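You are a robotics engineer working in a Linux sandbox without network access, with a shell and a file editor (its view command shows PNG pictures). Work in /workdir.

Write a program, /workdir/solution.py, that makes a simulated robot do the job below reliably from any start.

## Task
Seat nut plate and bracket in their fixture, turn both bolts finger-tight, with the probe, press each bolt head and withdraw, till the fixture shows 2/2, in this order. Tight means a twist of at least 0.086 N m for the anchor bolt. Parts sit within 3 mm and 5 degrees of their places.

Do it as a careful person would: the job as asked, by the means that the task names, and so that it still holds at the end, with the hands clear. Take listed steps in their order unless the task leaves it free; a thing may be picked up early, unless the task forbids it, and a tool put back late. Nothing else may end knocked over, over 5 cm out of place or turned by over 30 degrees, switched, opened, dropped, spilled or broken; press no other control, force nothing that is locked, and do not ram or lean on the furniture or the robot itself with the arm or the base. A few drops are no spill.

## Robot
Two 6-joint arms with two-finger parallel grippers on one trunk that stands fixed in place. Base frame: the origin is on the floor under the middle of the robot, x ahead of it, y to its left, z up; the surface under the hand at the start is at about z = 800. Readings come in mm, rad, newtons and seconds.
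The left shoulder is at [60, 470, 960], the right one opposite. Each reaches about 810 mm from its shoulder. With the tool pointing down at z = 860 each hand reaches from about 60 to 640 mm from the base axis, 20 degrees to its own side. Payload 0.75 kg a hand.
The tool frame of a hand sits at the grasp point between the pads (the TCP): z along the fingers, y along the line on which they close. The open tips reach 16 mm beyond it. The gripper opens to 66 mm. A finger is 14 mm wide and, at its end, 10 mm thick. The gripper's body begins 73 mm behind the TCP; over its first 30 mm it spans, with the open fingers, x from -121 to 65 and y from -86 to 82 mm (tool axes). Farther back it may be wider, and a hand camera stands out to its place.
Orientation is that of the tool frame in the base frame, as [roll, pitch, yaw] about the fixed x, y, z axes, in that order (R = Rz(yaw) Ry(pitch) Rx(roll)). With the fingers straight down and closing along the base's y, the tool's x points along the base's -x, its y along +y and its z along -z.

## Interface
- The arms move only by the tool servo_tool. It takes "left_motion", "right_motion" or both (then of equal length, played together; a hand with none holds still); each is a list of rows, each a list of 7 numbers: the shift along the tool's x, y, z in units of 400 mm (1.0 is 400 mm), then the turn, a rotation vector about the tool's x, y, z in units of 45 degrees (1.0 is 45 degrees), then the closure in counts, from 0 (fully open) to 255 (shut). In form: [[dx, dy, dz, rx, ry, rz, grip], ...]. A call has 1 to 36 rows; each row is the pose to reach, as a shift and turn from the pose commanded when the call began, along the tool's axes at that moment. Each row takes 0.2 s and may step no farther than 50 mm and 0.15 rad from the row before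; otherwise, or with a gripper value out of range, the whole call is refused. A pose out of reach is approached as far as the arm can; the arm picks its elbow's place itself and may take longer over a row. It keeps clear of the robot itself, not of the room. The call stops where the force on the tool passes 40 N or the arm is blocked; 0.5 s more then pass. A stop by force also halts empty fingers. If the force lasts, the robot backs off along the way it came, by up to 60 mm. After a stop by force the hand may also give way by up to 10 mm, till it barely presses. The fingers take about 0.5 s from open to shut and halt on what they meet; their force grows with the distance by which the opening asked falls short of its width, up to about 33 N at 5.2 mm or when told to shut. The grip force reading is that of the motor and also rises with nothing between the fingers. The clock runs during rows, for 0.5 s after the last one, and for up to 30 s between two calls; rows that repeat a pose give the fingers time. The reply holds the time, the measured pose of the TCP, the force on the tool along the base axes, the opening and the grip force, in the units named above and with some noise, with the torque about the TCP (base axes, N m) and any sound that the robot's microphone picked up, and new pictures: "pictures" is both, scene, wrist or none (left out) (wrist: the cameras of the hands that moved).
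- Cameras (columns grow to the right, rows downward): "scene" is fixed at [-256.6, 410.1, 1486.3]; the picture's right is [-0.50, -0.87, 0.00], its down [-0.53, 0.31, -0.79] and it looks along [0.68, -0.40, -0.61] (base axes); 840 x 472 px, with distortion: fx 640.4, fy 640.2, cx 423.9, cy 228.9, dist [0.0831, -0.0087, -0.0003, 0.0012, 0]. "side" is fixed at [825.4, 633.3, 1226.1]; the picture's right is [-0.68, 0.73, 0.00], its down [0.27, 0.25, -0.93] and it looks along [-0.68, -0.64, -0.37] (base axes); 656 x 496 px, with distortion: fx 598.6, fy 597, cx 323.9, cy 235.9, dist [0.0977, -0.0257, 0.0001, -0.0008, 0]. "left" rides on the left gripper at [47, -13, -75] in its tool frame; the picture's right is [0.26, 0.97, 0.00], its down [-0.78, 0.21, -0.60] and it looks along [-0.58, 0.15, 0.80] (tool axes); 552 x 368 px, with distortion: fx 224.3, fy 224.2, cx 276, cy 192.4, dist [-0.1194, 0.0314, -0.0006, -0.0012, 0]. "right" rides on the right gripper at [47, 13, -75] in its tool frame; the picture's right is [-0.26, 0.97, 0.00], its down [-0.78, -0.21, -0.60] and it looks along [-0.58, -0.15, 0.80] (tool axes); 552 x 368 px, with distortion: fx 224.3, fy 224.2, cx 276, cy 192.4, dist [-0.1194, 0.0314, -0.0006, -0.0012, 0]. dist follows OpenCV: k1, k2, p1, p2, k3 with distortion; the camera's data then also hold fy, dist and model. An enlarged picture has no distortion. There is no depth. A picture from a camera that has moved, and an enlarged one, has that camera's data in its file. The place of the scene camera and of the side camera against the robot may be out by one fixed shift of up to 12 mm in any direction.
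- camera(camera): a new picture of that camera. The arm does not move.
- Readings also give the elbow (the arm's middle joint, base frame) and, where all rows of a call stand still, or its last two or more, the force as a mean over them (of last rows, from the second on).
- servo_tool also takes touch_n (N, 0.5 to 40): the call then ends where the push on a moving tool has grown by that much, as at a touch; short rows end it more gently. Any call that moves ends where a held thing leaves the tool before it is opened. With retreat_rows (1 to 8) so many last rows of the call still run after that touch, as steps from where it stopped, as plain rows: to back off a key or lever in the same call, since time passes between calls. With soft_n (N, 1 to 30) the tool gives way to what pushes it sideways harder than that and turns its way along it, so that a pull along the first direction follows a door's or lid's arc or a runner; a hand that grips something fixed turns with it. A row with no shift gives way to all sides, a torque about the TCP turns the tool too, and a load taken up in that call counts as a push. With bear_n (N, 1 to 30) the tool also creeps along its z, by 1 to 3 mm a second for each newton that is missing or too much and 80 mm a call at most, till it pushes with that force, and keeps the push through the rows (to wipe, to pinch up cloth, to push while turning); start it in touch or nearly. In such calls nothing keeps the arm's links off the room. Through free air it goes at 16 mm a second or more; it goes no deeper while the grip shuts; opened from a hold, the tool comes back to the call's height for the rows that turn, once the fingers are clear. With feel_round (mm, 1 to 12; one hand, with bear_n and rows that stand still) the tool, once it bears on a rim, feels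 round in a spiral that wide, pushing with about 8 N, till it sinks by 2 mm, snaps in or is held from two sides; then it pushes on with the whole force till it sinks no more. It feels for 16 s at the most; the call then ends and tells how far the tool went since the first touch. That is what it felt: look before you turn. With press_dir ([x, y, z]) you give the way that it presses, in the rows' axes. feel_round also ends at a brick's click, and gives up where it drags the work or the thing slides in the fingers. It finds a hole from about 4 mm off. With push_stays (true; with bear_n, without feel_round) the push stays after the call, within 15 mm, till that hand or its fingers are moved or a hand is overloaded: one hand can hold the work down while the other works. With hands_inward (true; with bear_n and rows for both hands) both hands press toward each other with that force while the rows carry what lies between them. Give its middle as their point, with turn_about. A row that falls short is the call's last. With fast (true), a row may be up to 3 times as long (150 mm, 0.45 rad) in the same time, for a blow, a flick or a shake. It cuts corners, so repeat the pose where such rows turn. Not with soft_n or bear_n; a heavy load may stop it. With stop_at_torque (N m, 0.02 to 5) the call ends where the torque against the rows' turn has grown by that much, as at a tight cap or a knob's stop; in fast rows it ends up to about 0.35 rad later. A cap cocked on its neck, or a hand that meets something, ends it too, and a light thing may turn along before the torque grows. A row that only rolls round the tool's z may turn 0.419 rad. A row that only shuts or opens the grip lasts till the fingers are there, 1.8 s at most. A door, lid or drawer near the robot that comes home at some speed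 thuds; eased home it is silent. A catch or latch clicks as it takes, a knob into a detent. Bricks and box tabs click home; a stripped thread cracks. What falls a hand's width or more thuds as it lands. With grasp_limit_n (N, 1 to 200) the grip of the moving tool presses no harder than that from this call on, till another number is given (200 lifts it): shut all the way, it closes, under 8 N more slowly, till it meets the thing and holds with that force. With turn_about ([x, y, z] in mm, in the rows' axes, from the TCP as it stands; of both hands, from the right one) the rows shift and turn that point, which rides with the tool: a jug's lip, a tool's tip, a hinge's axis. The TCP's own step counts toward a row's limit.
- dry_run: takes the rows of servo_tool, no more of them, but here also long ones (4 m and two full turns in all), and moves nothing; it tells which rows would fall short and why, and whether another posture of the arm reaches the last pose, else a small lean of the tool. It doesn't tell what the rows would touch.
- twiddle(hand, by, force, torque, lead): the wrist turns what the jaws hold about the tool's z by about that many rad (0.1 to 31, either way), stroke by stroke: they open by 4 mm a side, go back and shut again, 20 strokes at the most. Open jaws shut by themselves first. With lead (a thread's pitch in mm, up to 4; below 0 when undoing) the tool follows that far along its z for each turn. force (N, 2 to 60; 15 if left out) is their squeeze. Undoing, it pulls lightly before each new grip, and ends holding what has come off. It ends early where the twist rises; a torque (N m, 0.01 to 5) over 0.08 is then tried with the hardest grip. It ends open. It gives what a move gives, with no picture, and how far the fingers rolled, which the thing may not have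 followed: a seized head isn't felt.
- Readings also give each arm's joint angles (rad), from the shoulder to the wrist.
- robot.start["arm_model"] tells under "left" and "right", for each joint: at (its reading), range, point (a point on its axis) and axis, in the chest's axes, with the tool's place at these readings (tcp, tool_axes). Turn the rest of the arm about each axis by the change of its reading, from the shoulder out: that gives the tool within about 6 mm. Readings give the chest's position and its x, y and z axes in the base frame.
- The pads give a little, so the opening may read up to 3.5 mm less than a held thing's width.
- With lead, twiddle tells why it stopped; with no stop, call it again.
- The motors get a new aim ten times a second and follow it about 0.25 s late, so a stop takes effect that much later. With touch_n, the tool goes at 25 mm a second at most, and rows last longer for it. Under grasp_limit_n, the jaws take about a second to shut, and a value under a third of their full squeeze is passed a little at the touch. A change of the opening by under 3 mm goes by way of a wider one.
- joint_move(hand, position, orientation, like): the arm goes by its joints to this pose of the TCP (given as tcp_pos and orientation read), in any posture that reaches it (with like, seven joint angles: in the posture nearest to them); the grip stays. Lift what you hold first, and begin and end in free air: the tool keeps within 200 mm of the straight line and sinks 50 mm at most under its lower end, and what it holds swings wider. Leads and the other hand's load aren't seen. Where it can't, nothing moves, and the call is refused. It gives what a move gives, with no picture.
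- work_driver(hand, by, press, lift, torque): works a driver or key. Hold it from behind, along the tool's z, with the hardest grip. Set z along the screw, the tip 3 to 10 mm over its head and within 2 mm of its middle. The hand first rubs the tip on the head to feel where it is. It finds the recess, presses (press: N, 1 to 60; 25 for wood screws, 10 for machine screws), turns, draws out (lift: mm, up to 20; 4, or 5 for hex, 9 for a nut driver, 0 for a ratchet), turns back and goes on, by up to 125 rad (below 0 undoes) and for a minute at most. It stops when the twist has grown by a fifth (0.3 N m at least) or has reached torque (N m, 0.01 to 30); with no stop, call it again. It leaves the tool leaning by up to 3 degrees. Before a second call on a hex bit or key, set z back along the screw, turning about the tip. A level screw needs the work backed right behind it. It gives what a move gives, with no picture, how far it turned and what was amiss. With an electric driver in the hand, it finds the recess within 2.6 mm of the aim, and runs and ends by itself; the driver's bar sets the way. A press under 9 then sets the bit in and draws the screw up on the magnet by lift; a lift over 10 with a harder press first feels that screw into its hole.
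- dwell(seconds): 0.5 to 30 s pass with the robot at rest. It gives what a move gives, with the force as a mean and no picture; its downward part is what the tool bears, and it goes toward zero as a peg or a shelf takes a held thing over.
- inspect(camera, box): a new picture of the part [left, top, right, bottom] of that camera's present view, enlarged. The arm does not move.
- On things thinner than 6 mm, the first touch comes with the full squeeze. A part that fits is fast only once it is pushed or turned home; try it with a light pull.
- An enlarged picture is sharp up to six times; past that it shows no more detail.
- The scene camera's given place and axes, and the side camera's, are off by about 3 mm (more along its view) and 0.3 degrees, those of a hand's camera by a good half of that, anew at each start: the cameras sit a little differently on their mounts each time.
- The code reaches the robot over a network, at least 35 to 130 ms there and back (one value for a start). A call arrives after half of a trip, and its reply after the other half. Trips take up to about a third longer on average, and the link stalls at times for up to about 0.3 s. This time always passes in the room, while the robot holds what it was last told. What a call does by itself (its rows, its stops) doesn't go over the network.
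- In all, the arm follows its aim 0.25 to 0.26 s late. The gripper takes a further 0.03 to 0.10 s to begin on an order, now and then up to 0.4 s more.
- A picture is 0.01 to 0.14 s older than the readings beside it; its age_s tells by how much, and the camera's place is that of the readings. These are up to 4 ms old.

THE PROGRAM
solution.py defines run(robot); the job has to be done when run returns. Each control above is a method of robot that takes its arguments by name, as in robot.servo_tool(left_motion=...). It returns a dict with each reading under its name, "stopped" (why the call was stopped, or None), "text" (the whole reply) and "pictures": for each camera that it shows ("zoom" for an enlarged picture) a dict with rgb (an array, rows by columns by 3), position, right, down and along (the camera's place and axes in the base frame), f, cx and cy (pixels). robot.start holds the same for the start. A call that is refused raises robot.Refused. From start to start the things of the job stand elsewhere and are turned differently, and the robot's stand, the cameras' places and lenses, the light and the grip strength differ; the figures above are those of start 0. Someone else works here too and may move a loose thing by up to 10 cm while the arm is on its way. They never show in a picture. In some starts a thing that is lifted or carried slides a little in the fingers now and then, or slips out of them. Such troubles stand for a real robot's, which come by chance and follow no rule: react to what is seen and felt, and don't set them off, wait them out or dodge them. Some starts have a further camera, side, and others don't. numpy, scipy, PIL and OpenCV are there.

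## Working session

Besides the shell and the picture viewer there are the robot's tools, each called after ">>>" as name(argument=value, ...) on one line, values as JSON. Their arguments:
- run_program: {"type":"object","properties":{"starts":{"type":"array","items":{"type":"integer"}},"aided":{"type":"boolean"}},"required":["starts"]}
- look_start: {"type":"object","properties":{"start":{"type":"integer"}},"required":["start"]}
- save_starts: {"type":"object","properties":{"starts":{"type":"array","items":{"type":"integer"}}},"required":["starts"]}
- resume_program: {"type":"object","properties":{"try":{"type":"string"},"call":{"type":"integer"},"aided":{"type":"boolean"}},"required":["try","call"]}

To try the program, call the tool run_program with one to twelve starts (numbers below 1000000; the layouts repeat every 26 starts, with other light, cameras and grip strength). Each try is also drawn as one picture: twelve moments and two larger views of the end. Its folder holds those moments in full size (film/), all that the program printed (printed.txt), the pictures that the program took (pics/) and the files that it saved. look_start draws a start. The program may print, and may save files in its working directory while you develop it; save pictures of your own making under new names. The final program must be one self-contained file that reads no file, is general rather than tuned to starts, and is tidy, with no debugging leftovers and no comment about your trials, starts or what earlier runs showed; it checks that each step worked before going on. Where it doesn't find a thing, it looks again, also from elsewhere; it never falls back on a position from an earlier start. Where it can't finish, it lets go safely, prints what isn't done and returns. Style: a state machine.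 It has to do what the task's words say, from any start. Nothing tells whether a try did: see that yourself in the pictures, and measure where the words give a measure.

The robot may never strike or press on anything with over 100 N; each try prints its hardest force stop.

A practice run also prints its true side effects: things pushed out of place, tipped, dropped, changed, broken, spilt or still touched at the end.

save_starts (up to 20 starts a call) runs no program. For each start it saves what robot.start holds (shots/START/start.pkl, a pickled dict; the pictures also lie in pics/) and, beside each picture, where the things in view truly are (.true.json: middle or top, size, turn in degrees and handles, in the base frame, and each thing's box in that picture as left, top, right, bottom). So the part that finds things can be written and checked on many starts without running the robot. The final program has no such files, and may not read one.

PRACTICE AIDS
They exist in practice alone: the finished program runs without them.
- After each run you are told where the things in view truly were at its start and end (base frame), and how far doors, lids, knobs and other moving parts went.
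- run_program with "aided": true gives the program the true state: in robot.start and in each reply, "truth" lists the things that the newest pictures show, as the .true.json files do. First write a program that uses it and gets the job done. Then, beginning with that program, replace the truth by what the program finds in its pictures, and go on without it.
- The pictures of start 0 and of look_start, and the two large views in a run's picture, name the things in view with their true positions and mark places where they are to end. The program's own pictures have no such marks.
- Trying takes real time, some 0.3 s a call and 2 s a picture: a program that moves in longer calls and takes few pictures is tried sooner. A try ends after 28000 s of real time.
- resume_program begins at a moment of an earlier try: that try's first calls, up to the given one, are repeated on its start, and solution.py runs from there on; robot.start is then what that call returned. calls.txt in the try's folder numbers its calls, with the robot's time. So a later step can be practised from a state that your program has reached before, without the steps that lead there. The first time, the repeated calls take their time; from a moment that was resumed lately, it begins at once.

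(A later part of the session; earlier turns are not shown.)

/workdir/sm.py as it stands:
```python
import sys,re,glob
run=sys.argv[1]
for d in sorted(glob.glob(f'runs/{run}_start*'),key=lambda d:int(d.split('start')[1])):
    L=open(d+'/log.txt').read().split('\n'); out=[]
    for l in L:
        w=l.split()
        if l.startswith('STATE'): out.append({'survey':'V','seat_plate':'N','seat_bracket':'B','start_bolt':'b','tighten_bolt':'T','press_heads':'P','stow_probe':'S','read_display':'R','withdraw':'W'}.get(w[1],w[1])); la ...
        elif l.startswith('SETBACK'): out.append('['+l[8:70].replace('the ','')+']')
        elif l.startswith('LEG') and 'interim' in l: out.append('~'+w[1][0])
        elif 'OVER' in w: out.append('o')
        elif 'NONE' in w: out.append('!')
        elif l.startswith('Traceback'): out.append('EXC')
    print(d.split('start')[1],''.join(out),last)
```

```bash
cd /workdir && cat src/k_scout.py
```

```text
# ---------------------------------------------------------------- looking for things

def slanted(heading):
    """A line of sight that runs down at a slant, toward a heading."""
    return np.array([0.6 * np.cos(heading), 0.6 * np.sin(heading), -0.8])


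def wobbles(shape, turns):
    return np.array([shift(shape.middle) @ rotation @ shift(-shape.middle) for rotation in turns])


def turn_grid(*degrees):
    return [turn(np.array(vector) * DEG) for vector in itertools.product(*degrees)]


def orange_spots(view):
    hsv = cv2.cvtColor(cv2.GaussianBlur(view.rgb, (0, 0), 1), cv2.COLOR_RGB2HSV)
    _, _, stats, middles = cv2.connectedComponentsWithStats(cv2.inRange(hsv, (4, 140, 90), (17, 255, 255)))
    return [middles[k + 1] for k in np.argsort(-stats[1:, 4])[:5] if stats[k + 1, 4] > 40]


def probes_behind(view, pixel):
    """The poses of a probe that stands, leans or lies on the bench with its cap at this pixel."""
    caps = LYING[PROBE][:, :3] @ (0, 0, PROBE_CAP, 1)
    return [shift(view.on_level(pixel, TABLE + cap[2]) - cap) @ pose for cap, pose in zip(caps, LYING[PROBE])]


def lying_poses(shape, tilts):
    """Poses at rest on z = 0, for pairs of a tilt and the headings that go with it, in degrees."""
    return np.array([resting(shape, 0, 0, heading * DEG, tilt * DEG, 0) for tilt, headings in tilts for heading in headings])


LYING = {PLATE: lying_poses(PLATE, [(0, range(0, 180, 5)), (90, range(0, 180, 5))]),
         BRACKET: lying_poses(BRACKET, [(0, range(0, 360, 3))]),
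         BLOCK: lying_poses(BLOCK, [(0, range(0, 180, 5))]),
         HOLDER: lying_poses(HOLDER, [(0, range(0, 360, 6))]),
         BOLT: lying_poses(BOLT, [(0, (0, 20, 40)), (180, (0, 20, 40)), (35, range(0, 360, 30)),
                                  (68, range(0, 360, 15)), (112, range(0, 360, 15))]),
         PROBE: lying_poses(PROBE, [(0, (0,))] + [(tilt, range(0, 360, 6)) for tilt in (12, 24, 34, 42, 49, 57, 66, 77, 88.5)])}
WOBBLES = {PLATE: wobbles(PLATE, turn_grid(range(-10, 11, 5), range(-24, 25, 12), range(-8, 9, 4))),
           BRACKET: wobbles(BRACKET, turn_grid(range(-10, 11, 5), range(-24, 25, 8), range(-6, 7, 3))),
           BLOCK: wobbles(BLOCK, turn_grid((0,), (0,), range(-8, 9, 4))),
           HOLDER: wobbles(HOLDER, turn_grid((0,), (0,), range(-8, 9, 4))),
           PROBE: wobbles(PROBE, turn_grid(range(-12, 13, 3), range(-12, 13, 3), (0,))),
           BOLT: wobbles(BOLT, [turn(Z * heading) @ turn(Y * tilt) @ turn(Z * (spin - heading)) for tilt in np.linspace(0, np.pi, 11)
                                for heading in np.linspace(0, 2 * np.pi, int(20 * np.sin(tilt)) + 1, endpoint=False)
                                for spin in np.arange(3) * 20 * DEG])}
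LOOSE = spread((8, 8, 12), 7)


class Scout:
    """Carries the hands' cameras about and finds the things on the bench."""
    SIGHT = unit(np.array([-0.15, 0.0, 1.0]))       # the middle of what a hand's camera sees past the fingers

    def __init__(self, robot):
        self.robot, self.belief = robot, Belief()
        self.bench = Bench(self.belief)
        self.arms = [Arm(robot, side, self.belief) for side in ('left', 'right')]
        self.cameras = {arm: Camera(robot, arm.side, self.belief, arm) for arm in self.arms}
        self.fixed_cameras = [Camera(robot, name, self.belief) for name in ('scene', 'side') if name in robot.start['pictures']]
        self.planner, self.overview = Planner(self.bench, self.arms), []

    @staticmethod
    def rest_pose(arm):
        return shift(arm.linkage.shoulder + (230, 0, 130)) @ DOWN

    def at_rest(self, arm):
        return length(arm.pose[:3, 3] - self.rest_pose(arm)[:3, 3]) < 40

    def park(self, arm):
        if not self.at_rest(arm):
            arm.follow(self.planner.route(arm, self.rest_pose(arm)), 40)

    def travel(self, arm, target):
        for other in self.arms:
            if other is not arm:
                self.park(other)
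        arm.follow(self.planner.route(arm, target), 14 if arm.held else 40)

    def rise(self, arm, height=0.0):
        """Lifts a hand straight up, at least this far, till it and what it holds are clear of everything."""
        obstacles, start = self.bench.obstacles(), arm.pose
        while height < 240 and self.planner.room(arm, arm.linkage.solve(shift(0, 0, height) @ start, spare=5),
                                                 arm.gap, obstacles, arm.held) < 6:
            height += 6
        if height:
            arm.glide(arm.linkage.tool(arm.linkage.solve(shift(0, 0, height) @ start, spare=5)), pace=5)

    def go_see(self, point, distance, arms=None, along=-Z, turned=0.0, thing=None):
        """Brings a hand's camera to where it sees a point: if it can, along that direction and turned so about it."""
        aims = np.array([turn(Z * heading) @ turn(Y * tilt) @ turn(Z * (roll - heading)) @ DOWN
                         for tilt in np.array([0, 15, 30, 45]) * DEG for heading in np.arange(12 if tilt else 1) * 30 * DEG
                         for roll in np.arange(8) * 45 * DEG])
        sights = aims[:, :3, :3] @ self.SIGHT
        wishes = 12 * (1 - sights @ along) + 1.5 * (1 + aims[:, :2, 0] @ (np.cos(turned), np.sin(turned)))
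        options = []
        for arm, stretch in itertools.product(arms or self.arms, (1, 1.25, 1.6)):
            poses = shift(point) @ aims @ shift(-self.cameras[arm].local[:3, 3] - stretch * distance * self.SIGHT)
            costs = self.planner.strain(arm, poses, upright=0) + wishes + 5 * (stretch - 1) + 1.0 * self.at_rest(arm)
            options += [(cost, arm, pose) for cost, pose in zip(costs, poses) if cost < np.inf]
        obstacles = self.bench.obstacles()
        solids = [(other.shape, inverse(other.pose)) for other in self.bench.things
                  if other.found and other.rider is None and thing not in (None, other)]
        for fussy, (_, arm, pose) in itertools.product((True, False), sorted(options, key=lambda option: option[0])):
            eye = carry(pose, self.cameras[arm].local[:3, 3])
            target = (point + 12 * unit(eye - point))[None]
            if fussy and any(shape.hides(carry(back, eye), carry(back, target), 4)[0] for shape, back in solids):
                continue
            if self.bench.clearance(*self.bench.arm_cloud(arm, arm.linkage.solve(pose), arm.gap, arm.held), obstacles) >= 12:
                self.travel(arm, pose)
                return arm
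        raise Setback('no hand can get a view of the place')

    def look(self, arm, *things, border=12):
        """One picture around some things, and whether each was found in it."""
        view = self.cameras[arm].shoot(np.vstack([carry(thing.pose, thing.shape.corners) for thing in things]), border)
        return [self.bench.track(thing, view) for thing in things]

    def picture(self, camera, points=None, border=10, seen=None):
        view = camera.shoot(points, border)
        if view is None:
            raise Setback(f'the {camera.name} camera does not see the place')
        view.blockers = self.bench.blockers(view, seen)
        return view

    def find_fixture(self):
        """Looks along the bench till the fixture shows, and then sets both arms' errors by it."""
        fixture = self.bench.fixture
        for turns, x, y in itertools.product((np.arange(-2, 3), np.arange(120)), (400, 500, 320), (0, 220, -220)):
            arm = self.go_see(np.array([x, y, TABLE]), 400)
            self.cameras[arm].calibrate()
            places = np.array([(x + dx, y + dy, TABLE) for dx in (-80, 0, 80) for dy in range(-200, 201, 100)])
            view = self.picture(self.cameras[arm], places, 70)
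            top = view.from_above(places, 170, 0.8)
            fits = [fit for place in places for fit in
                    top.search(FIXTURE, [shift(place) @ turn(Z * k * 3 * DEG) for k in turns], 55, level=True)[:1]]
            for fit in sorted(fits, key=lambda fit: -fit.support * min(fit.seen + 0.3, 1))[:2]:
                say('   fixture candidate', fit.pose[:3, 3], fit.support, fit.seen)
                self.bench.set_down(fixture, fit.pose, (25, 25, 0.3), (0.1, 0.1, 4))
                if self.take_bearings(arm):
                    return
                fixture.local = None
        raise Setback('the fixture is nowhere to be seen')

    def take_bearings(self, arm):
        """Learns an arm's errors from views of the fixture; tells whether it showed."""
        fixture, shown = self.bench.fixture, 0
        for along, turned in ((-Z, 0), (slanted(0.5), 0.9), (slanted(-0.5), -0.9), (slanted(0), 0)):
            self.go_see(fixture.pose[:3, 3], 320, [arm], along, turned, fixture)
            self.cameras[arm].calibrate()
            view = self.picture(self.cameras[arm], carry(fixture.pose, FIXTURE.corners), 15 if shown else 60)
            shown += self.bench.track(fixture, view, least=0.55)
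            if shown == 3:
                break
        return shown > 0

    def survey_patch(self, centre, half, along=-Z):
        """A picture of a patch of the bench, with the patch's tiles."""
        fixture = self.bench.fixture.pose
        counts = np.ceil(np.array(half) / 50)
        tiles = carry(fixture, [(centre[0] + x, centre[1] + y, 0) for x, y in itertools.product(
            *((np.arange(n) - (n - 1) / 2) * 2 * h / n for n, h in zip(counts, half)))])
        middle = tiles.mean(axis=0)
        arm = self.go_see(middle, 130 + 3 * half[1], along=along, turned=np.sign(middle[1]) * np.pi / 2 * (half[0] > half[1]))
        return self.picture(self.cameras[arm], tiles, 65), tiles

    def survey_strip(self, offset=0, along=-Z):
        return [self.survey_patch((20, y), (150, 90), along) for y in range(offset + 380, -420, -180)]

    def scan(self, thing, view, tiles):
        """Rough poses at which a picture may show a thing."""
        shape = thing.shape
        fingers = view.blockers[-1:] if view.source.rider else []
        known = [(other.shape, other.pose, 0.6) for other in self.bench.things if other.found and other is not thing]
        view.blockers = known + fingers
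        if shape is PROBE:
            rough = [fit for pixel in orange_spots(view) for fit in view.search(PROBE, probes_behind(view, pixel), 5)[:3]]
        else:
            top = view.from_above(tiles, 50 + shape.radius, 1.2 / shape.grain)
            for other, pose, _ in view.blockers:
                top.pass_over(other, pose, whole=other not in (FIXTURE, LOADED_FIXTURE, BRACKET))
            rough = [fit for tile in tiles for fit in top.search(shape, shift(tile) @ LYING[shape], 55, level=True)[:2]]
        rough = sorted((fit for fit in rough if self.bench.holds(carry(fit.pose, shape.middle))), key=lambda fit: -fit.merit)[:6]
        for fit in rough:
            while fit.pose[2, 3] < TABLE + 90 and not self.bench.admits(thing, fit.pose, 3):
                fit.pose = shift(3 * unit(view.eye - fit.pose[:3, 3])) @ fit.pose
        fits = [view.refine(shape, fit.pose, fit.pose, spread((3, 3, 5), 3), 2.4 * shape.grain) for fit in rough]
        return [Fit(fit.pose, min(fit.support, 1.5 * first.support), fit.seen) for first, fit in zip(rough, fits)]

    def surveys(self, thing):
        """Sets of pictures in which to seek a thing: those at hand, its last place, then the whole strip from new sides."""
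        if thing.last_seen is None:
            yield self.overview
        for half, along in ((70, -Z), (140, -Z), (110, slanted(1.2)), (110, slanted(-1.2))) if thing.last_seen is not None else ():
            x, y, _ = carry(inverse(self.bench.fixture.pose), thing.last_seen)
            yield [self.survey_patch((np.clip(x, half - 130, 170 - half), y + side * half / 2), (half, 70), along)
                   for side in ((0,) if half == 70 else (1, -1))]
        for offset, along in ((90, -Z), (45, slanted(1.4)), (135, slanted(-1.4))):
            self.overview = self.survey_strip(offset, along)
            yield self.overview

    def locate(self, thing):
        """Makes sure of where a thing lies; if it is not where it was, it is sought."""
        if thing.rider is not None or thing.examined or thing.found and self.examine(thing):
            return
        if thing.found:
            self.bench.lose(thing)
        refuted = []
        for patches in self.surveys(thing):
            if thing.shape is PROBE:
                cameras = self.fixed_cameras + [self.cameras[arm] for arm in self.arms]
                patches = patches + [(self.picture(camera), None) for camera in cameras]
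            fits = sorted((fit for patch in patches for fit in self.scan(thing, *patch)), key=lambda fit: -fit.merit)
            say('   SCAN', thing.name, [(carry(f.pose, thing.shape.middle).round().astype(int).tolist(), round(f.support, 2), round(float(f.seen), 2)) for f in fits[:5]])
            tried = 0
            for fit in fits:
                middle = carry(fit.pose, thing.shape.middle)
                if tried < 2 and fit.merit > 0.36 and sum(length((middle - spot)[:2]) < 20 for spot in refuted) < 1 + (not tried):
                    self.bench.set_down(thing, fit.pose, 5, 5)
                    if self.examine(thing):
                        return
                    refuted.append(middle)
                    thing.local, tried = None, tried + 1
        raise Setback(f'the {thing.name} is nowhere to be seen')

    def close_up(self, thing, along):
        """A close picture of a thing, and the poses that fit it best."""
        shape, fixture = thing.shape, self.bench.fixture
        arm = self.go_see(thing.middle, 140 + 1.7 * shape.radius, along=along, thing=thing)
        if length(thing.middle - fixture.middle) < 120:
            self.look(arm, fixture)
        view = self.picture(self.cameras[arm], carry(thing.pose, shape.corners), 22, thing)
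        rough = view.search(shape, thing.pose @ WOBBLES[shape], 22)[:10]
        fits = [view.refine(shape, fit.pose, fit.pose, LOOSE, 2.4 * shape.grain) for fit in rough]
        return view, sorted(fits, key=lambda fit: -fit.merit)[:4]

    def examine(self, thing):
        """Pins a roughly known thing down from two sides; tells whether it is really there."""
        shape, looks, best = thing.shape, [], Fit(None)
        across = wrapped(heading_of(thing.pose) + (np.pi / 2 if shape in STANCES else 0), np.pi)
        across = 0.0 if shape in STANCES and tilt_of(thing.pose) < 20 * DEG else across
        for along in (-Z, slanted(across), slanted(across + 1.3), slanted(across - 1.3)):
            looks.append(self.close_up(thing, along))
            for pair in looks[:-1]:
                for (view, fits), (other, _) in itertools.permutations((pair, looks[-1])):
                    if unit(view.eye - thing.middle) @ unit(other.eye - thing.middle) < np.cos(12 * DEG):
                        agreed = [view.agree(other, shape, fit, LOOSE) for fit in fits]
                        sound = [fit for fit in agreed if fit.seen > 0.3 and self.bench.admits(thing, fit.pose, 5)]
                        best = max([best, *sound], key=lambda fit: fit.merit)
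            single = max((fit for _, fits in looks for fit in fits), key=lambda fit: fit.merit, default=Fit(None))
            EXAMINED(self, thing, looks, single, best)
            if best.merit > 0.6 - 0.025 * len(looks):
                self.bench.settle_at(thing, best.pose)
                self.bench.track(thing, looks[-1][0])
                return True
            if len(looks) > 1 and single.merit < 0.48:
                break
            if single.merit > 0.48:
                thing.local = single.pose
        return False
```

```bash
cd /workdir && cat src/l_hands.py; python sm.py 035 | head -150
```

```text
# ---------------------------------------------------------------- picking up and putting down

class Descent:
    """The way of a held thing straight down to a place on a base, kept up with what is believed of both."""

    def __init__(self, thing, base, place):
        self.thing, self.arm, self.base, self.place = thing, thing.rider, base, place
        self.planned = self.goal @ inverse(thing.local)

    @property
    def goal(self):
        return self.base.pose @ self.place

    @property
    def point(self):
        """The thing's foot, on the tool."""
        return self.thing.local[:3, 3]

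    @property
    def height(self):
        return self.thing.middle[2] - carry(self.goal, self.thing.shape.middle)[2]

    def tool(self, up, aside=(0, 0)):
        local = self.thing.local
        return shift(*aside, up) @ unspun(self.thing.shape, self.goal, self.planned @ local) @ inverse(local)

    def sink(self, press):
        """Goes down step by step while the thing follows, aiming at most `press` below the place."""
        before = np.inf
        while before - 1.5 > self.height > 0.5 - press:
            before = self.height
            self.arm.glide(self.tool(max(before - 4.5, -press)), pace=1.5, touching=True)


class Hands(Scout):
    """Picks things up, carries them, works them into their places and lets them go."""

    def confirm(self, arm, thing, *marks):
        """Makes sure that a thing is where it is believed to be, or close by. The marks tell where the hand is."""
        if marks:
            self.look(arm, *marks)
        if not self.look(arm, thing)[0]:
            self.belief.loosen(thing, spread(4, 8) if thing.rider else spread((5, 5, 0.5), (1, 1, 6)))
            if not self.look(arm, thing, border=25)[0]:
                thing.examined = False
                raise Setback(f'the {thing.name} is not where it was')

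    def check_hold(self, thing, *marks):
        arm = thing.rider
        if arm.gap < 1:
            raise Setback(f'the {thing.name} has left the hand')
        self.belief.loosen(thing, spread((1.0, 0.2, 1.0), (0.3, 0.6, 1)) if thing.shape is BOLT else spread((1.2, 0.2, 1.2), (1, 3, 1)))
        self.confirm(arm, thing, *marks)

    def pick(self, leg):
        arm, thing, planned = leg.arm, leg.thing, leg.thing.pose

        def tool(back):
            return unspun(thing.shape, thing.pose, planned) @ leg.grasp.hold @ shift(0, 0, -back)
        arm.set_gap(leg.opening)
        self.travel(arm, tool(60))
        self.belief.loosen(thing, spread((2, 2, 0), (0, 0, 2)))
        self.confirm(arm, thing)
        arm.glide(tool(28))
        self.confirm(arm, thing)
        arm.settle(tool(20), across=1.0, upward=2.5, degrees=1.5)
        arm.glide(tool(1), pace=5)
        arm.settle(tool(0), across=0.8, upward=0.8)
        self.confirm(arm, thing)
        arm.settle(tool(0), across=0.6, upward=0.8, degrees=1.2)
        local = inverse(arm.pose) @ thing.pose
        arm.set_gap(0)
        if not max(leg.grasp.width - 4, 1) < arm.gap < leg.grasp.width + 2:
            arm.set_gap(leg.opening)
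            self.bench.set_down(thing, thing.pose, 3, 5)
            raise Setback(f'the fingers missed the {thing.name}')
        self.bench.take_up(thing, arm, local)
        self.rise(arm, 18)
        self.check_hold(thing)

    def hover(self, way, entry, marks):
        """Carries a thing to just over a rim that lies `entry` above its place."""
        self.travel(way.arm, way.tool(entry + 22))
        self.check_hold(way.thing, *marks)
        way.arm.glide(way.tool(entry + 10), pace=6)
        self.check_hold(way.thing, *marks)
        way.arm.glide(way.tool(entry + 4), pace=2)

    def lower_in(self, way, entry, press, marks=()):
        """Brings a held thing down to its place through a rim; it is swung round wherever it catches."""
        thing, arm = way.thing, way.arm
        self.hover(way, entry, marks)
        arm.settle(way.tool(entry + 3), way.point, across=0.5 if entry else 1.5, upward=1.8, degrees=(0.9, 0.9, 0.5))
        way.sink(press)
        for radius in (3, 4.5, 6, 7.5) if entry else ():
            if way.height < 1.5 and (radius > 3 or thing.shape in STANCES):
                break
            arm.circle(way.point, radius)
            way.sink(press)
        self.check_hold(thing, *marks)
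        if way.height > (2.5 if entry else 5):
            raise Setback(f'the {thing.name} does not go down')

    def stand_in(self, way, entry, marks):
        """Stands a bolt in a hole. Pressed on the rim it would tip in the fingers, so there it is lifted and set anew."""
        bolt, arm = way.thing, way.arm
        self.hover(way, entry + 3, marks)
        for aside in [(0, 0)] + [(1.6 * np.cos(a), 1.6 * np.sin(a)) for a in np.arange(5) * 144 * DEG]:
            arm.settle(way.tool(entry + 7, aside), way.point, across=1.2, upward=2, degrees=(1.2, 1.2, 4))
            self.check_hold(bolt, *marks)
            for _ in range(7):
                arm.nudge(way.tool(max(min(way.height - 0.4, entry + 2.5), entry + 1), aside), way.point)
                if way.height < entry + 3.2 and length(arm.miss(way.tool(0, aside), way.point)[:2]) < 0.55:
                    break
            say('   OVER', np.round(aside, 1), tw(twist_between(way.goal, bolt.pose)), TRUTH(bolt))
            for up in (entry - 1, 1, -1.5, -2.5):
                arm.nudge(way.tool(max(up, way.height - 4), aside), way.point, touching=True)
                say('   STAND', up, tw(twist_between(way.goal, bolt.pose)), arm.force)
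            self.check_hold(bolt)
            say('   STOOD', tw(twist_between(way.goal, bolt.pose)), way.height, tilt_of(bolt.pose) / DEG, TRUTH(bolt))
            if way.height < 2.1:
                return
            arm.glide(shift(0, 0, entry + 12 - way.height) @ arm.pose, pace=3)
        raise Setback(f'the {bolt.name} does not go into its hole')

    def release(self, thing, drop=0.0):
        arm, pose = thing.rider, shift(0, 0, -drop) @ thing.pose
        arm.set_gap(arm.gap + (10 if thing.shape is not BRACKET else 6.5))
        self.bench.set_down(thing, pose, 2, 3)
        arm.glide(arm.pose @ shift(0, 0, -45), pace=6)
        self.rise(arm)

    def put_down(self, thing, place=None):
        """Leaves a held thing on the bench: at this place, or else at any free one."""
        goal = None if place is None else self.planner.end_for(thing, turned_copies(thing.shape, place))
        for tilt in STANCES.get(thing.shape, (0,)):
            if goal is None:
                places, costs = self.planner.out_of_the_way(thing, tilt)
                spun = [unspun(thing.shape, place, thing.pose) for place in places] if tilt else places
                goal = self.planner.end_for(thing, np.array(spun), costs) if len(places) else None
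        if goal is None:
            raise Setback(f'there is no place for the {thing.name}')
        fixture = self.bench.fixture
        self.lower_in(Descent(thing, fixture, inverse(fixture.pose) @ goal), 0, 0.7 if thing.shape is BOLT else 2.0)
        self.release(thing)

    def move(self, leg):
        self.pick(leg)
        if leg.interim:
            self.put_down(leg.thing, leg.goal)
            self.locate(leg.thing)

    def free_hands(self):
        for arm in self.arms:
            if arm.held is not None:
                self.put_down(arm.held)
        for thing in self.bench.loose:
            self.locate(thing)

    def fetch(self, thing, base, places, extra=0.0):
        """Gets a thing into a hand, gripped so that it can go to one of some places on a base; gives the way there."""
        for _ in range(8):
            if thing.rider is not None:
                goal = self.planner.end_for(thing, base.pose @ places, extra)
                if goal is not None:
                    return Descent(thing, base, inverse(base.pose) @ goal)
            self.free_hands()
            self.move(self.planner.next_leg(thing, base.pose @ places, extra))
        raise Setback(f'the {thing.name} could not be gripped as it has to be')

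    def press_flat(self, thing, seat, spots):
        """Pushes a thing that hangs askew onto its seat, with shut fingertips on the highest of some spots on it."""
        obstacles, options = self.bench.obstacles([thing]), []
        attitudes = np.array([turn(Z * heading) @ turn(Y * lean) @ DOWN @ shift(0, 0, -TIPS)
                              for heading in np.arange(12) * 30 * DEG for lean in LEANS[5:12]])
        for arm, now, then in ((arm, *pair) for arm in self.arms for pair in zip(carry(thing.pose, spots), carry(seat, spots))):
            tools = shift(*now[:2], then[2] + 3) @ attitudes
            costs = self.planner.strain(arm, tools, upright=3) + then[2] - now[2]
            options += [(cost, arm, tool, now[2] - then[2]) for cost, tool in zip(costs, tools) if cost < np.inf]
        for _, arm, tool, excess in sorted(options, key=lambda option: option[0]):
            if self.planner.room(arm, arm.linkage.solve(tool), 0, obstacles) > 1:
                thing.examined = False
                arm.set_gap(0)
                self.bench.loose.remove(thing)
                try:
                    self.travel(arm, shift(0, 0, excess + 25) @ tool)
                finally:
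                    self.bench.loose.append(thing)
                arm.glide(shift(0, 0, -6) @ tool, pace=2, touching=True)
                arm.glide(shift(0, 0, 40) @ tool, pace=6)
                return
        raise Setback(f'no finger gets at the {thing.name}')

    def recover(self):
        """After a setback: notes what has left a hand, and takes the hands clear of the work."""
        for arm in self.arms:
            arm.set_gap(0 if arm.held else max(arm.gap + 4, 10))
            if arm.held and arm.gap < 1:
                self.bench.lose(arm.held)
            if not self.at_rest(arm):
                arm.glide(shift(0, 0, 20) @ arm.pose if arm.held else arm.pose @ shift(0, 0, -25), pace=5, touching=True)
                with contextlib.suppress(self.robot.Refused):
                    arm.start_afresh()
                self.rise(arm)
1 VNNBBbobTbo[right arm stopped in row 2 (right hand): held thing le]b[second bolt is nowhere to be seen]booo[right arm stopped in row 2 (right hand): held thing le]b ['630', '54']
2 VNNBBbobTbobTPS[probe does not go down]SSRW ['560', '38']
6 VNNBBBbobTbobT[fingers missed head of first bolt]T[fingers missed head of first bolt]TPSSRW ['576', '38']
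10 VNNB[left arm stopped in row 11 (left hand): held thing lef]B[bracket is not where it was]B!BbobTbobTPSSRW ['552', '40']
13 VNNBBb~f~f[left hand rests on something]b[first bolt is not where it was]b[first bolt is not where it was]b[first bolt is not where it was]b[first bolt is not where it was]b[first bolt is not where it was] ['293', '27']
16 VNNB~bBbobTTbo[second bolt is not where it was]bobobTPSSRW ['635', '46']
17 VNNB[left arm stopped in row 4 (left hand): force on to]B[left arm stopped in row 5 (left hand): force on to]B![left arm stopped in row 3 (left hand): force on to]B!BbooobTT[fingers missed head of first bolt]TbobTPS[probe does not go down]SSRW ['685', '44']
18 VNNBBbobT[second bolt is not home]Tb~p[there is no way to grip second bolt]b[there is no way to grip second bolt]b[there is no way to grip second bolt]b[there is no way to grip second bolt]b[there is no way to grip second bolt] ['296', '57']
```

```bash
cd /workdir && grep -n "STATE\|SETBACK" runs/035_start1/log.txt | tail -20; awk '/STATE start_bolt/{c++} c>=3' runs/035_start1/log.txt | grep -v " fit \|gap asked" | cut -c1-230 | head -70
```

```text
1:STATE survey 0 0 min
68:STATE seat_plate 100 21 min
96:STATE seat_plate 148 22 min
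104:STATE seat_bracket 154 23 min
134:STATE seat_bracket 194 25 min
142:STATE start_bolt 200 26 min
178:STATE start_bolt 234 27 min
186:STATE tighten_bolt 240 28 min
259:STATE start_bolt 333 31 min
292:SETBACK the right arm stopped in row 2 (right hand): the held thing left the tool; the commanded pose is now the measured one
293:STATE start_bolt 374 32 min
359:SETBACK the second bolt is nowhere to be seen
360:STATE start_bolt 524 50 min
429:SETBACK the right arm stopped in row 2 (right hand): the held thing left the tool; the commanded pose is now the measured one
430:STATE start_bolt 630 54 min
STATE start_bolt 333 31 min
HOLE second bolt [123.42 -37.4  -13.61] 0.022513269191176733
LEG second bolt right cost 4.4  w 16 at [-3. -0. 38.] lean 24/24 1.3s
    345 settle 6 [ 2.47  0.73 -2.62  0.38 -0.33 -0.34] -> [-1.28  0.06 -0.35  0.06 -0.06  0.06] z 856.3 F [-17.1 -10.3  -0.4]
    348 settle 2 [-0.12 -0.46 -1.64  0.11  0.02 -0.17] -> [ 0.08 -0.21 -0.14  0.25 -0.01 -0.1 ] z 837.8 F [-6.2 -4.6  2.9]
    353 settle 4 [-0.43  0.79  0.39  0.3  -0.12 -0.02] -> [ 0.06 -0.33 -0.22 -0.29 -0.61  0.2 ] z 837.8 F [-16.   -9.7   1.1]
    355 TRUTHNEW anchor bolt [514.0, -76.0, 830.0] 123.0 1
   ENDFOR second bolt [-18. -29.  25.] hold [-2.4 -0.6 37.1] tilt 0.2
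    357 TRUTHNEW anchor bolt [419.0, -47.0, 928.0] 83.0 3
    358 TRUTHNEW anchor bolt [391.0, -37.0, 870.0] 73.0 2
    361 TRUTHNEW anchor bolt [391.0, -41.0, 854.0] 73.0 2
    364 TRUTHNEW anchor bolt [390.0, -40.0, 847.0] 73.0 1
    364 settle 0 [ 0.38 -0.51 -0.24  0.17 -0.02  0.16] -> [ 0.38 -0.51 -0.24  0.17 -0.02  0.16] z 873.3 F [ -8.  -12.    1.7]
    370 TRUTHNEW anchor bolt [390.0, -41.0, 841.0] 73.0 2
   OVER [0 0] [ 0.02 -0.34  4.29  0.38 -0.77  0.56] ([391.0, -41.0, 840.0], 74.0, 2)
   STAND 3.1999999999999993 [ 0.82 -0.06  4.19  0.52 -1.05  0.5 ] [1.2 0.3 5.3]
   STAND 1 [ 0.81  1.55  2.24  1.15 -1.46  0.96] [3.1 2.4 6.4]
    374 servo_tool TEXT ['stopped in row 2 (right hand): the held thing left the tool; the commanded pose is now the measured one']
SETBACK the right arm stopped in row 2 (right hand): the held thing left the tool; the commanded pose is now the measured one
STATE start_bolt 374 32 min
   SCAN second bolt [([354, -61, 828], 0.42, 1.0), ([354, -61, 827], 0.41, 1.0), ([354, -61, 828], 0.41, 1.0), ([421, -35, 820], 0.56, 0.19), ([421, -33, 820], 0.55, 0.2)]
    383 EXAM second bolt 1 here [0.33, 0.33, 0.32, 0.31] both -0.21 
    387 EXAM second bolt 2 here [0.42, 0.4, 0.34, np.float64(0.34)] both 0.41 [359.6 -39.  824. ] tilt 100.3
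    390 EXAM second bolt 1 here [-0.21, -0.21, -0.21, -0.21] both -0.21 
    394 EXAM second bolt 2 here [np.float64(0.7), np.float64(0.54), np.float64(0.49), np.float64(0.29)] both -0.21 
    397 EXAM second bolt 3 here [np.float64(0.8), np.float64(0.37), -0.21, -0.21] both -0.21 
    400 EXAM second bolt 4 here [np.float64(0.47), 0.37, np.float64(0.35), 0.34] both 0.43 [410.9 -16.9 831.1] tilt 81.0
   SCAN second bolt [([351, -34, 814], 0.49, 0.89), ([351, 17, 819], 0.44, 0.99), ([350, 5, 823], 0.39, 1.0), ([366, -55, 819], 0.36, 0.7), ([428, -36, 823], 0.45, 0.37)]
    408 EXAM second bolt 1 here [0.49, 0.32, 0.31, 0.3] both -0.21 
    411 EXAM second bolt 2 here [0.47, 0.42, 0.38, np.float64(0.33)] both 0.46 [360.8 -46.5 824.1] tilt 93.9
    414 EXAM second bolt 3 here [0.47, 0.45, 0.44, 0.42] both 0.46 [360.8 -46.5 824.1] tilt 93.9
    417 EXAM second bolt 4 here [np.float64(0.42), np.float64(0.39), np.float64(0.35), np.float64(0.35)] both 0.46 [360.8 -46.5 824.1] tilt 93.9
    420 EXAM second bolt 1 here [0.31, 0.31, 0.3, 0.3] both -0.21 
    423 EXAM second bolt 2 here [0.33, 0.33, 0.33, 0.33] both 0.30 [351.8  -5.6 823.1] tilt 168.8
   SCAN second bolt [([347, 6, 820], 0.41, 0.99), ([347, 8, 818], 0.41, 0.97), ([352, -45, 813], 0.39, 0.73), ([350, -46, 820], 0.39, 0.99), ([351, -31, 820], 0.29, 0.92)]
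    430 EXAM second bolt 1 here [0.39, 0.38, 0.36, 0.33] both -0.21 
    433 EXAM second bolt 2 here [0.43, 0.43, 0.33, 0.32] both 0.42 [345.1  -5.2 818. ] tilt 97.7
   SCAN second bolt [([350, -29, 816], 0.41, 0.91), ([350, -40, 819], 0.39, 1.0), ([350, -16, 819], 0.38, 1.0), ([350, -42, 812], 0.38, 0.81), ([351, -4, 820], 0.37, 0.97)]
    441 EXAM second bolt 1 here [0.36, 0.33, 0.32, 0.31] both -0.21 
    444 EXAM second bolt 2 here [0.31, 0.31, 0.3, 0.28] both 0.36 [351.9 -12.1 821.5] tilt 131.2
   SCAN second bolt [([476, -262, 859], np.float64(0.49), 0.76), ([477, -264, 858], np.float64(0.48), 0.77), ([427, -26, 825], np.float64(0.57), 0.23), ([570, -292, 838], 0.4, 1.0), ([349, -26, 824], 0.38, 0.92)]
    457 EXAM second bolt 1 here [np.float64(0.72), np.float64(0.69), np.float64(0.65), np.float64(0.64)] both -0.21 
    459 EXAM second bolt 2 here [np.float64(0.32), np.float64(0.3), np.float64(0.29), np.float64(0.29)] both 0.33 [ 489.7 -249.9  854.3] tilt 93.4
    461 EXAM second bolt 3 here [0.39, 0.38, 0.38, 0.38] both 0.33 [ 489.7 -249.9  854.3] tilt 93.4
    463 EXAM second bolt 4 here [0.34, 0.34, 0.33, 0.32] both 0.34 [ 483.9 -262.   848.6] tilt 23.9
    465 EXAM second bolt 1 here [0.46, 0.46, 0.46, 0.4] both -0.21 
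    467 EXAM second bolt 2 here [0.44, 0.43, 0.43, 0.42] both -0.21 
   SCAN second bolt [([347, -56, 823], 0.45, 0.97), ([389, 438, 810], np.float64(0.42), 1.0), ([482, -271, 820], 0.4, 0.98), ([358, -52, 820], 0.39, 0.77), ([570, -314, 831], 0.35, 1.0)]
    483 EXAM second bolt 1 here [0.39, 0.37, 0.34, 0.34] both -0.21 
    486 EXAM second bolt 2 here [0.34, 0.32, 0.31, 0.31] both 0.34 [344.3 -43.8 821.6] tilt 78.2
    489 EXAM second bolt 1 here [0.35, 0.32, 0.31, 0.3] both -0.21 
    491 EXAM second bolt 2 here [0.32, 0.3, 0.3, 0.29] both -0.21 
   SCAN second bolt [([384, 58, 813], np.float64(0.56), 0.31), ([384, 58, 812], np.float64(0.54), 0.32), ([384, 57, 812], np.float64(0.54), 0.31), ([451, 3, 870], 0.44, 0.62), ([452, 5, 869], 0.43, 0.62)]
    509 EXAM second bolt 1 here [-0.21, -0.21, -0.21, -0.21] both -0.21 
    512 EXAM second bolt 2 here [-0.21, -0.21, -0.21, -0.21] both 0.04 [389.2  60.4 826.2] tilt 36.3
    515 EXAM second bolt 1 here [np.float64(0.5), np.float64(0.46), np.float64(0.41), np.float64(0.36)] both -0.21 
    518 EXAM second bolt 2 here [0.15, np.float64(0.15), np.float64(0.11), np.float64(0.08)] both 0.10 [453.   12.5 894.2] tilt 110.2
    521 EXAM second bolt 3 here [np.float64(0.24), np.float64(0.2), -0.21, -0.21] both 0.10 [453.   12.5 894.2] tilt 110.2
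    524 EXAM second bolt 4 here [np.float64(0.11), np.float64(0.1), np.float64(0.04), -0.21] both 0.11 [456.    3.6 887.2] tilt 18.4
SETBACK the second bolt is nowhere to be seen
STATE start_bolt 524 50 min
   SCAN second bolt [([449, -14, 836], np.float64(0.7), 0.18), ([424, -45, 821], 0.57, 0.18), ([350, -31, 823], 0.38, 1.0), ([350, -35, 817], 0.35, 0.98), ([351, -38, 815], 0.33, 0.98)]
    533 EXAM second bolt 1 here [np.float64(0.08), -0.21, -0.21, -0.21] both -0.21 
    537 EXAM second bolt 2 here [-0.21, -0.21, -0.21, -0.21] both 0.20 [432.2 -15.2 829.5] tilt 118.4
    540 EXAM second bolt 1 here [np.float64(0.24), -0.21, -0.21, -0.21] both -0.21 
    543 EXAM second bolt 2 here [np.float64(0.51), 0.4, 0.38, -0.21] both 0.38 [418.6 -61.2 824.6] tilt 86.7
    546 EXAM second bolt 3 here [0.64, 0.63, 0.6, 0.6] both 0.62 [393.  -42.5 836.3] tilt 17.2
LOCATED second bolt [394.7 -42.4 837.1] tilt 10.6 TRUE ([390.0, -39.0, 836.0], 22.0, 0) 18 calls 68s
HOLE second bolt [ 3.26  0.14 10.83] 10.56466855358971
LEG second bolt right cost 0.4  w 16 at [ 1.  0. 36.] lean 9/6 0.5s
```

```bash
cd /workdir && sed -n 262,296p runs/035_start1/log.txt | cut -c1-200; echo ......; sed -n 372,432p runs/035_start1/log.txt | cut -c1-200
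```

```text
    334 gap asked 32.0 got 31.9
    337 fit bolt sup 0.63 seen 1.00 [-0.04 -3.25  0.76 -4.16 -0.67 -1.73] sd [3.44 3.34 1.56 5.03 5.03 2.21]
    339 fit bolt sup 0.61 seen 1.00 [ 0.38 -1.91  0.38 -4.07 -0.51 -0.24] sd [2.31 2.47 0.72 5.02 5.03 0.91]
    345 settle 6 [ 2.47  0.73 -2.62  0.38 -0.33 -0.34] -> [-1.28  0.06 -0.35  0.06 -0.06  0.06] z 856.3 F [-17.1 -10.3  -0.4]
    348 settle 2 [-0.12 -0.46 -1.64  0.11  0.02 -0.17] -> [ 0.08 -0.21 -0.14  0.25 -0.01 -0.1 ] z 837.8 F [-6.2 -4.6  2.9]
    349 fit bolt sup 0.53 seen 1.00 [-0.13 -2.11  0.15 -3.17 -0.09  0.35] sd [2.31 2.41 0.59 5.02 5.03 0.69]
    353 settle 4 [-0.43  0.79  0.39  0.3  -0.12 -0.02] -> [ 0.06 -0.33 -0.22 -0.29 -0.61  0.2 ] z 837.8 F [-16.   -9.7   1.1]
    354 gap asked 0.0 got 15.3
    355 TRUTHNEW anchor bolt [514.0, -76.0, 830.0] 123.0 1
    356 fit bolt sup 0.77 seen 0.77 [-0.81  0.71  0.89  2.85  0.87  0.6 ] sd [2.43 2.75 1.49 5.14 5.5  4.68]
   ENDFOR second bolt [-18. -29.  25.] hold [-2.4 -0.6 37.1] tilt 0.2
    357 TRUTHNEW anchor bolt [419.0, -47.0, 928.0] 83.0 3
    358 TRUTHNEW anchor bolt [391.0, -37.0, 870.0] 73.0 2
    359 fit fixL sup 0.76 seen 0.46 [-0.7  -1.09 -1.02  0.12  0.54  0.16] sd [1.78 1.95 1.39 0.43 0.42 0.48]
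    359 fit bracket sup 0.68 seen 0.64 [ 0.8  -0.18 -0.34  0.42  0.03 -0.08] sd [0.73 0.55 0.57 0.28 0.29 0.29]
    360 fit bolt sup 0.61 seen 0.76 [ 0.4   1.03 -0.56 -0.17  2.07  0.02] sd [2.51 2.47 1.14 5.14 5.14 1.24]
    361 TRUTHNEW anchor bolt [391.0, -41.0, 854.0] 73.0 2
    362 fit fixL sup 0.72 seen 0.45 [-0.77  0.34  0.5   0.1   0.08  0.24] sd [0.71 0.57 0.56 0.25 0.25 0.25]
    362 fit bracket sup 0.69 seen 0.61 [-0.06 -0.25  0.04  0.01  0.07 -0.1 ] sd [0.64 0.47 0.49 0.25 0.27 0.24]
    363 fit bolt sup 0.67 seen 0.76 [-0.35  0.28 -0.31  0.07  1.75  0.16] sd [2.52 2.48 1.12 5.15 5.16 1.26]
    364 TRUTHNEW anchor bolt [390.0, -40.0, 847.0] 73.0 1
    364 settle 0 [ 0.38 -0.51 -0.24  0.17 -0.02  0.16] -> [ 0.38 -0.51 -0.24  0.17 -0.02  0.16] z 873.3 F [ -8.  -12.    1.7]
    365 fit fixL sup 0.74 seen 0.46 [-0.39  0.03  0.27 -0.02  0.14  0.15] sd [0.63 0.47 0.48 0.23 0.24 0.23]
    365 fit bracket sup 0.68 seen 0.56 [ 0.07 -0.26  0.06  0.01  0.09 -0.13] sd [0.6  0.44 0.46 0.24 0.26 0.23]
    366 fit bolt sup 0.66 seen 0.76 [-0.73 -0.01  0.01 -0.05  1.68  0.14] sd [2.52 2.48 1.13 5.16 5.17 1.17]
    370 TRUTHNEW anchor bolt [390.0, -41.0, 841.0] 73.0 2
   OVER [0 0] [ 0.02 -0.34  4.29  0.38 -0.77  0.56] ([391.0, -41.0, 840.0], 74.0, 2)
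   STAND 3.1999999999999993 [ 0.82 -0.06  4.19  0.52 -1.05  0.5 ] [1.2 0.3 5.3]
   STAND 1 [ 0.81  1.55  2.24  1.15 -1.46  0.96] [3.1 2.4 6.4]
    374 servo_tool TEXT ['stopped in row 2 (right hand): the held thing left the tool; the commanded pose is now the measured one']
SETBACK the right arm stopped in row 2 (right hand): the held thing left the tool; the commanded pose is now the measured one
STATE start_bolt 374 32 min
    375 gap asked 27.0 got 26.9
    376 gap asked 0.0 got 0.0
   SCAN second bolt [([354, -61, 828], 0.42, 1.0), ([354, -61, 827], 0.41, 1.0), ([354, -61, 828], 0.41, 1.0), ([421, -35, 820], 0.56, 0.19), ([421, -33, 820], 0.55, 0.2)]
......
    545 fit fixL sup 0.79 seen 0.41 [-0.   -0.47 -0.44  0.01  0.21 -0.1 ] sd [1.03 0.99 1.01 0.28 0.27 0.29]
    546 EXAM second bolt 3 here [0.64, 0.63, 0.6, 0.6] both 0.62 [393.  -42.5 836.3] tilt 17.2
    546 fit bolt sup 0.75 seen 0.78 [-6.02  0.24 -1.27  1.6  20.8  -5.94] sd [2.51 2.5  1.37 5.64 5.82 3.34]
LOCATED second bolt [394.7 -42.4 837.1] tilt 10.6 TRUE ([390.0, -39.0, 836.0], 22.0, 0) 18 calls 68s
HOLE second bolt [ 3.26  0.14 10.83] 10.56466855358971
LEG second bolt right cost 0.4  w 16 at [ 1.  0. 36.] lean 9/6 0.5s
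    547 gap asked 32.0 got 31.9
    549 fit bolt sup 0.71 seen 0.98 [-5.29 -1.32 -0.81 -1.98 10.9  -1.48] sd [3.19 3.24 1.1  5.19 5.31 2.4 ]
    551 fit bolt sup 0.70 seen 0.95 [-4.13 -1.36 -0.54 -2.25  9.31 -0.99] sd [2.38 2.48 0.94 5.18 5.27 1.25]
    554 settle 3 [ 0.3   2.55 -7.26  0.19  0.83  0.22] -> [0.26 0.32 0.96 0.24 0.32 0.05] z 878.8 F [-13.5 -17.8  -1.4]
    557 settle 2 [ 1.07  1.37  1.52  0.25 -0.2   0.05] -> [-0.51  0.21  0.04  0.15 -0.21  0.07] z 859.9 F [-13.3 -17.1  -0.4]
    558 fit bolt sup 0.60 seen 0.93 [-4.79 -0.93  0.39 -0.11 11.41 -0.45] sd [2.38 2.45 0.84 5.17 5.24 1.04]
    562 settle 4 [-1.1   1.09  0.79  0.2   0.63  0.12] -> [ 0.07 -0.54 -0.07  0.12  0.37  0.01] z 860.1 F [-1.3 -1.6  2.3]
    563 gap asked 0.0 got 15.7
    565 fit bolt sup 0.65 seen 0.68 [-2.86  2.54  0.66  5.09  7.09 -7.33] sd [2.46 2.67 1.56 5.12 5.11 5.13]
   ENDFOR second bolt [-18. -30.  25.] hold [ 0.4 -0.8 35. ] tilt 6.4
    567 fit fixL sup 0.78 seen 0.45 [ 0.31 -0.88  0.75  0.28 -0.18  0.02] sd [1.   0.96 0.91 0.29 0.29 0.32]
    567 fit bracket sup 0.39 seen 0.48 [-0.18 -0.07  0.61 -0.18 -0.08  0.  ] sd [0.47 0.48 0.72 0.25 0.26 0.28]
    568 fit bolt sup 0.39 seen 0.51 [-0.52  0.83 -0.41 -0.44  2.11 -0.08] sd [2.41 2.52 1.25 5.14 5.11 1.35]
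    569 fit bolt sup 0.51 seen 0.53 [ 1.53  0.82 -1.45 -1.74 -3.01 -8.24] sd [4.67 4.73 4.19 9.51 9.49 8.11]
    571 fit fixL sup 0.78 seen 0.45 [-0.15 -0.51  0.41  0.23 -0.06  0.03] sd [0.53 0.55 0.73 0.24 0.24 0.26]
    571 fit bracket sup 0.39 seen 0.47 [ 0.5   0.41 -0.59  0.01 -0.   -0.13] sd [0.45 0.48 0.68 0.25 0.26 0.26]
    572 fit bolt sup 0.47 seen 0.52 [ 0.61  0.47 -1.33 -0.73  1.25 -1.73] sd [2.95 3.04 1.32 6.35 6.34 1.7 ]
    579 settle 6 [ 2.39 -2.99 -3.7  -0.56 -0.14 -0.18] -> [ 2.03 -1.81 -0.96 -0.4   0.51 -0.05] z 873.7 F [ 11.6  27.  -12.2]
    580 fit fixL sup 0.80 seen 0.44 [-0.42 -0.25  0.35  0.25 -0.06  0.01] sd [0.51 0.55 0.69 0.23 0.24 0.24]
    580 fit bracket sup 0.41 seen 0.47 [ 0.53  0.94 -0.95 -0.05 -0.01  0.11] sd [0.44 0.47 0.65 0.24 0.26 0.25]
    581 fit bolt sup 0.48 seen 0.53 [-0.32  0.86 -0.46  1.58  1.54 -1.01] sd [2.75 2.84 1.24 5.9  5.88 1.41]
   OVER [0 0] [ -0.2    0.78   7.03   1.26  -0.64 -11.01] ([390.0, -40.0, 843.0], -60.0, 3)
   STAND 3.1999999999999993 [  0.16   1.24   6.18   1.79  -1.03 -11.02] [12.5 26.3 -4.2]
   STAND 1 [  0.55   1.4    6.02   2.17  -1.31 -11.  ] [11.8 22.4  0.3]
   STAND -1.5 [  0.65   1.49   6.     2.47  -1.5  -11.  ] [11.8 23.   0.5]
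   STAND -2.5 [  0.81   1.6    5.94   2.77  -1.7  -11.05] [12.1 24.7  2.5]
    593 fit bolt sup 0.49 seen 0.55 [-0.91  0.29 -0.51 -0.47  3.2  -1.46] sd [2.66 2.75 1.23 5.69 5.66 1.39]
   STOOD [  1.     0.95   5.35   2.54  -0.77 -12.7 ] 5.33517108704541 2.6652904062783915 ([390.0, -40.0, 842.0], -60.0, 3)
    597 settle 3 [ 2.53 -0.85 -1.21 -2.06  0.94  0.03] -> [ 0.08  0.03  0.43 -0.35  0.54  0.37] z 872.9 F [-8.6 -0.1 -1.6]
    598 fit fixL sup 0.80 seen 0.44 [-0.29  0.16  0.08  0.22 -0.06  0.04] sd [0.61 0.67 0.75 0.24 0.24 0.24]
    598 fit bracket sup 0.44 seen 0.47 [ 2.64  1.7  -1.72 -0.04  0.05  0.36] sd [0.46 0.47 0.65 0.24 0.26 0.25]
    599 fit bolt sup 0.63 seen 0.55 [-2.94  1.16  0.8   3.3   5.49 -1.84] sd [2.6  2.7  1.23 5.57 5.54 1.33]
   OVER [1.6 0. ] [  1.     0.75   7.11   1.21   0.22 -14.64] ([391.0, -40.0, 842.0], -61.0, 5)
   STAND 3.1999999999999993 [  1.24   1.01   6.82   1.29   0.11 -14.62] [ 2.2 12.7 10.7]
   STAND 1 [  1.32   1.09   6.84   1.54  -0.05 -14.55] [ 6.3 17.6 12.2]
   STAND -1.5 [  1.37   1.18   6.76   1.67  -0.12 -14.55] [ 5.  17.1 13.1]
   STAND -2.5 [  1.42   1.28   6.79   1.85  -0.31 -14.63] [ 6.3 15.7 13.7]
    611 fit bolt sup 0.57 seen 0.56 [-3.15  0.41  0.41  1.22  6.92 -0.57] sd [2.57 2.67 1.22 5.49 5.46 1.32]
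   STOOD [  1.23   0.35   6.78   1.86   0.97 -15.51] 6.765587497964816 2.379939437015112 ([391.0, -40.0, 842.0], -61.0, 6)
    613 settle 1 [-0.75 -0.57  0.09 -1.89 -0.7   0.01] -> [ 0.   -0.73 -1.56 -1.06  0.19 -0.67] z 873.9 F [  1.6   9.6 -15.9]
    614 fit fixL sup 0.79 seen 0.43 [-0.11 -0.23  0.33  0.18 -0.07  0.02] sd [0.56 0.59 0.68 0.23 0.24 0.23]
    614 fit bracket sup 0.39 seen 0.44 [ 1.94  2.48 -2.55 -0.17  0.01  0.06] sd [0.47 0.47 0.63 0.24 0.25 0.24]
    615 fit bolt sup 0.50 seen 0.53 [ 0.16  0.18 -1.26 -0.88  1.27 -0.69] sd [2.54 2.65 1.22 5.44 5.4  1.33]
   OVER [-1.3  0.9] [ -0.55   0.97   7.04   1.68  -0.45 -14.99] ([390.0, -40.0, 842.0], -60.0, 3)
   STAND 3.1999999999999993 [ -0.23   1.24   6.87   2.04  -0.65 -14.95] [13.4 24.  -0.4]
   STAND 1 [ -0.24   1.4    6.89   2.44  -0.83 -14.94] [12.8 24.3  0.2]
   STAND -1.5 [  0.07   1.54   6.85   2.87  -1.08 -14.95] [12.8 23.5  1.7]
   STAND -2.5 [ -0.04   1.62   6.68   3.34  -1.25 -14.92] [12.6 23.2  2.3]
    627 fit bolt sup 0.50 seen 0.52 [-0.04  0.5  -1.05 -0.53  1.74 -0.02] sd [2.53 2.64 1.22 5.4  5.35 1.35]
   STOOD [  0.56   1.21   5.23   3.21  -0.84 -15.15] 5.206504406145427 3.334780559695362 ([390.0, -40.0, 842.0], -60.0, 3)
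    630 servo_tool TEXT ['stopped in row 2 (right hand): the held thing left the tool; the commanded pose is now the measured one']
SETBACK the right arm stopped in row 2 (right hand): the held thing left the tool; the commanded pose is now the measured one
STATE start_bolt 630 54 min
    631 gap asked 34.7 got 35.0
    632 gap asked 0.0 got 0.0
```

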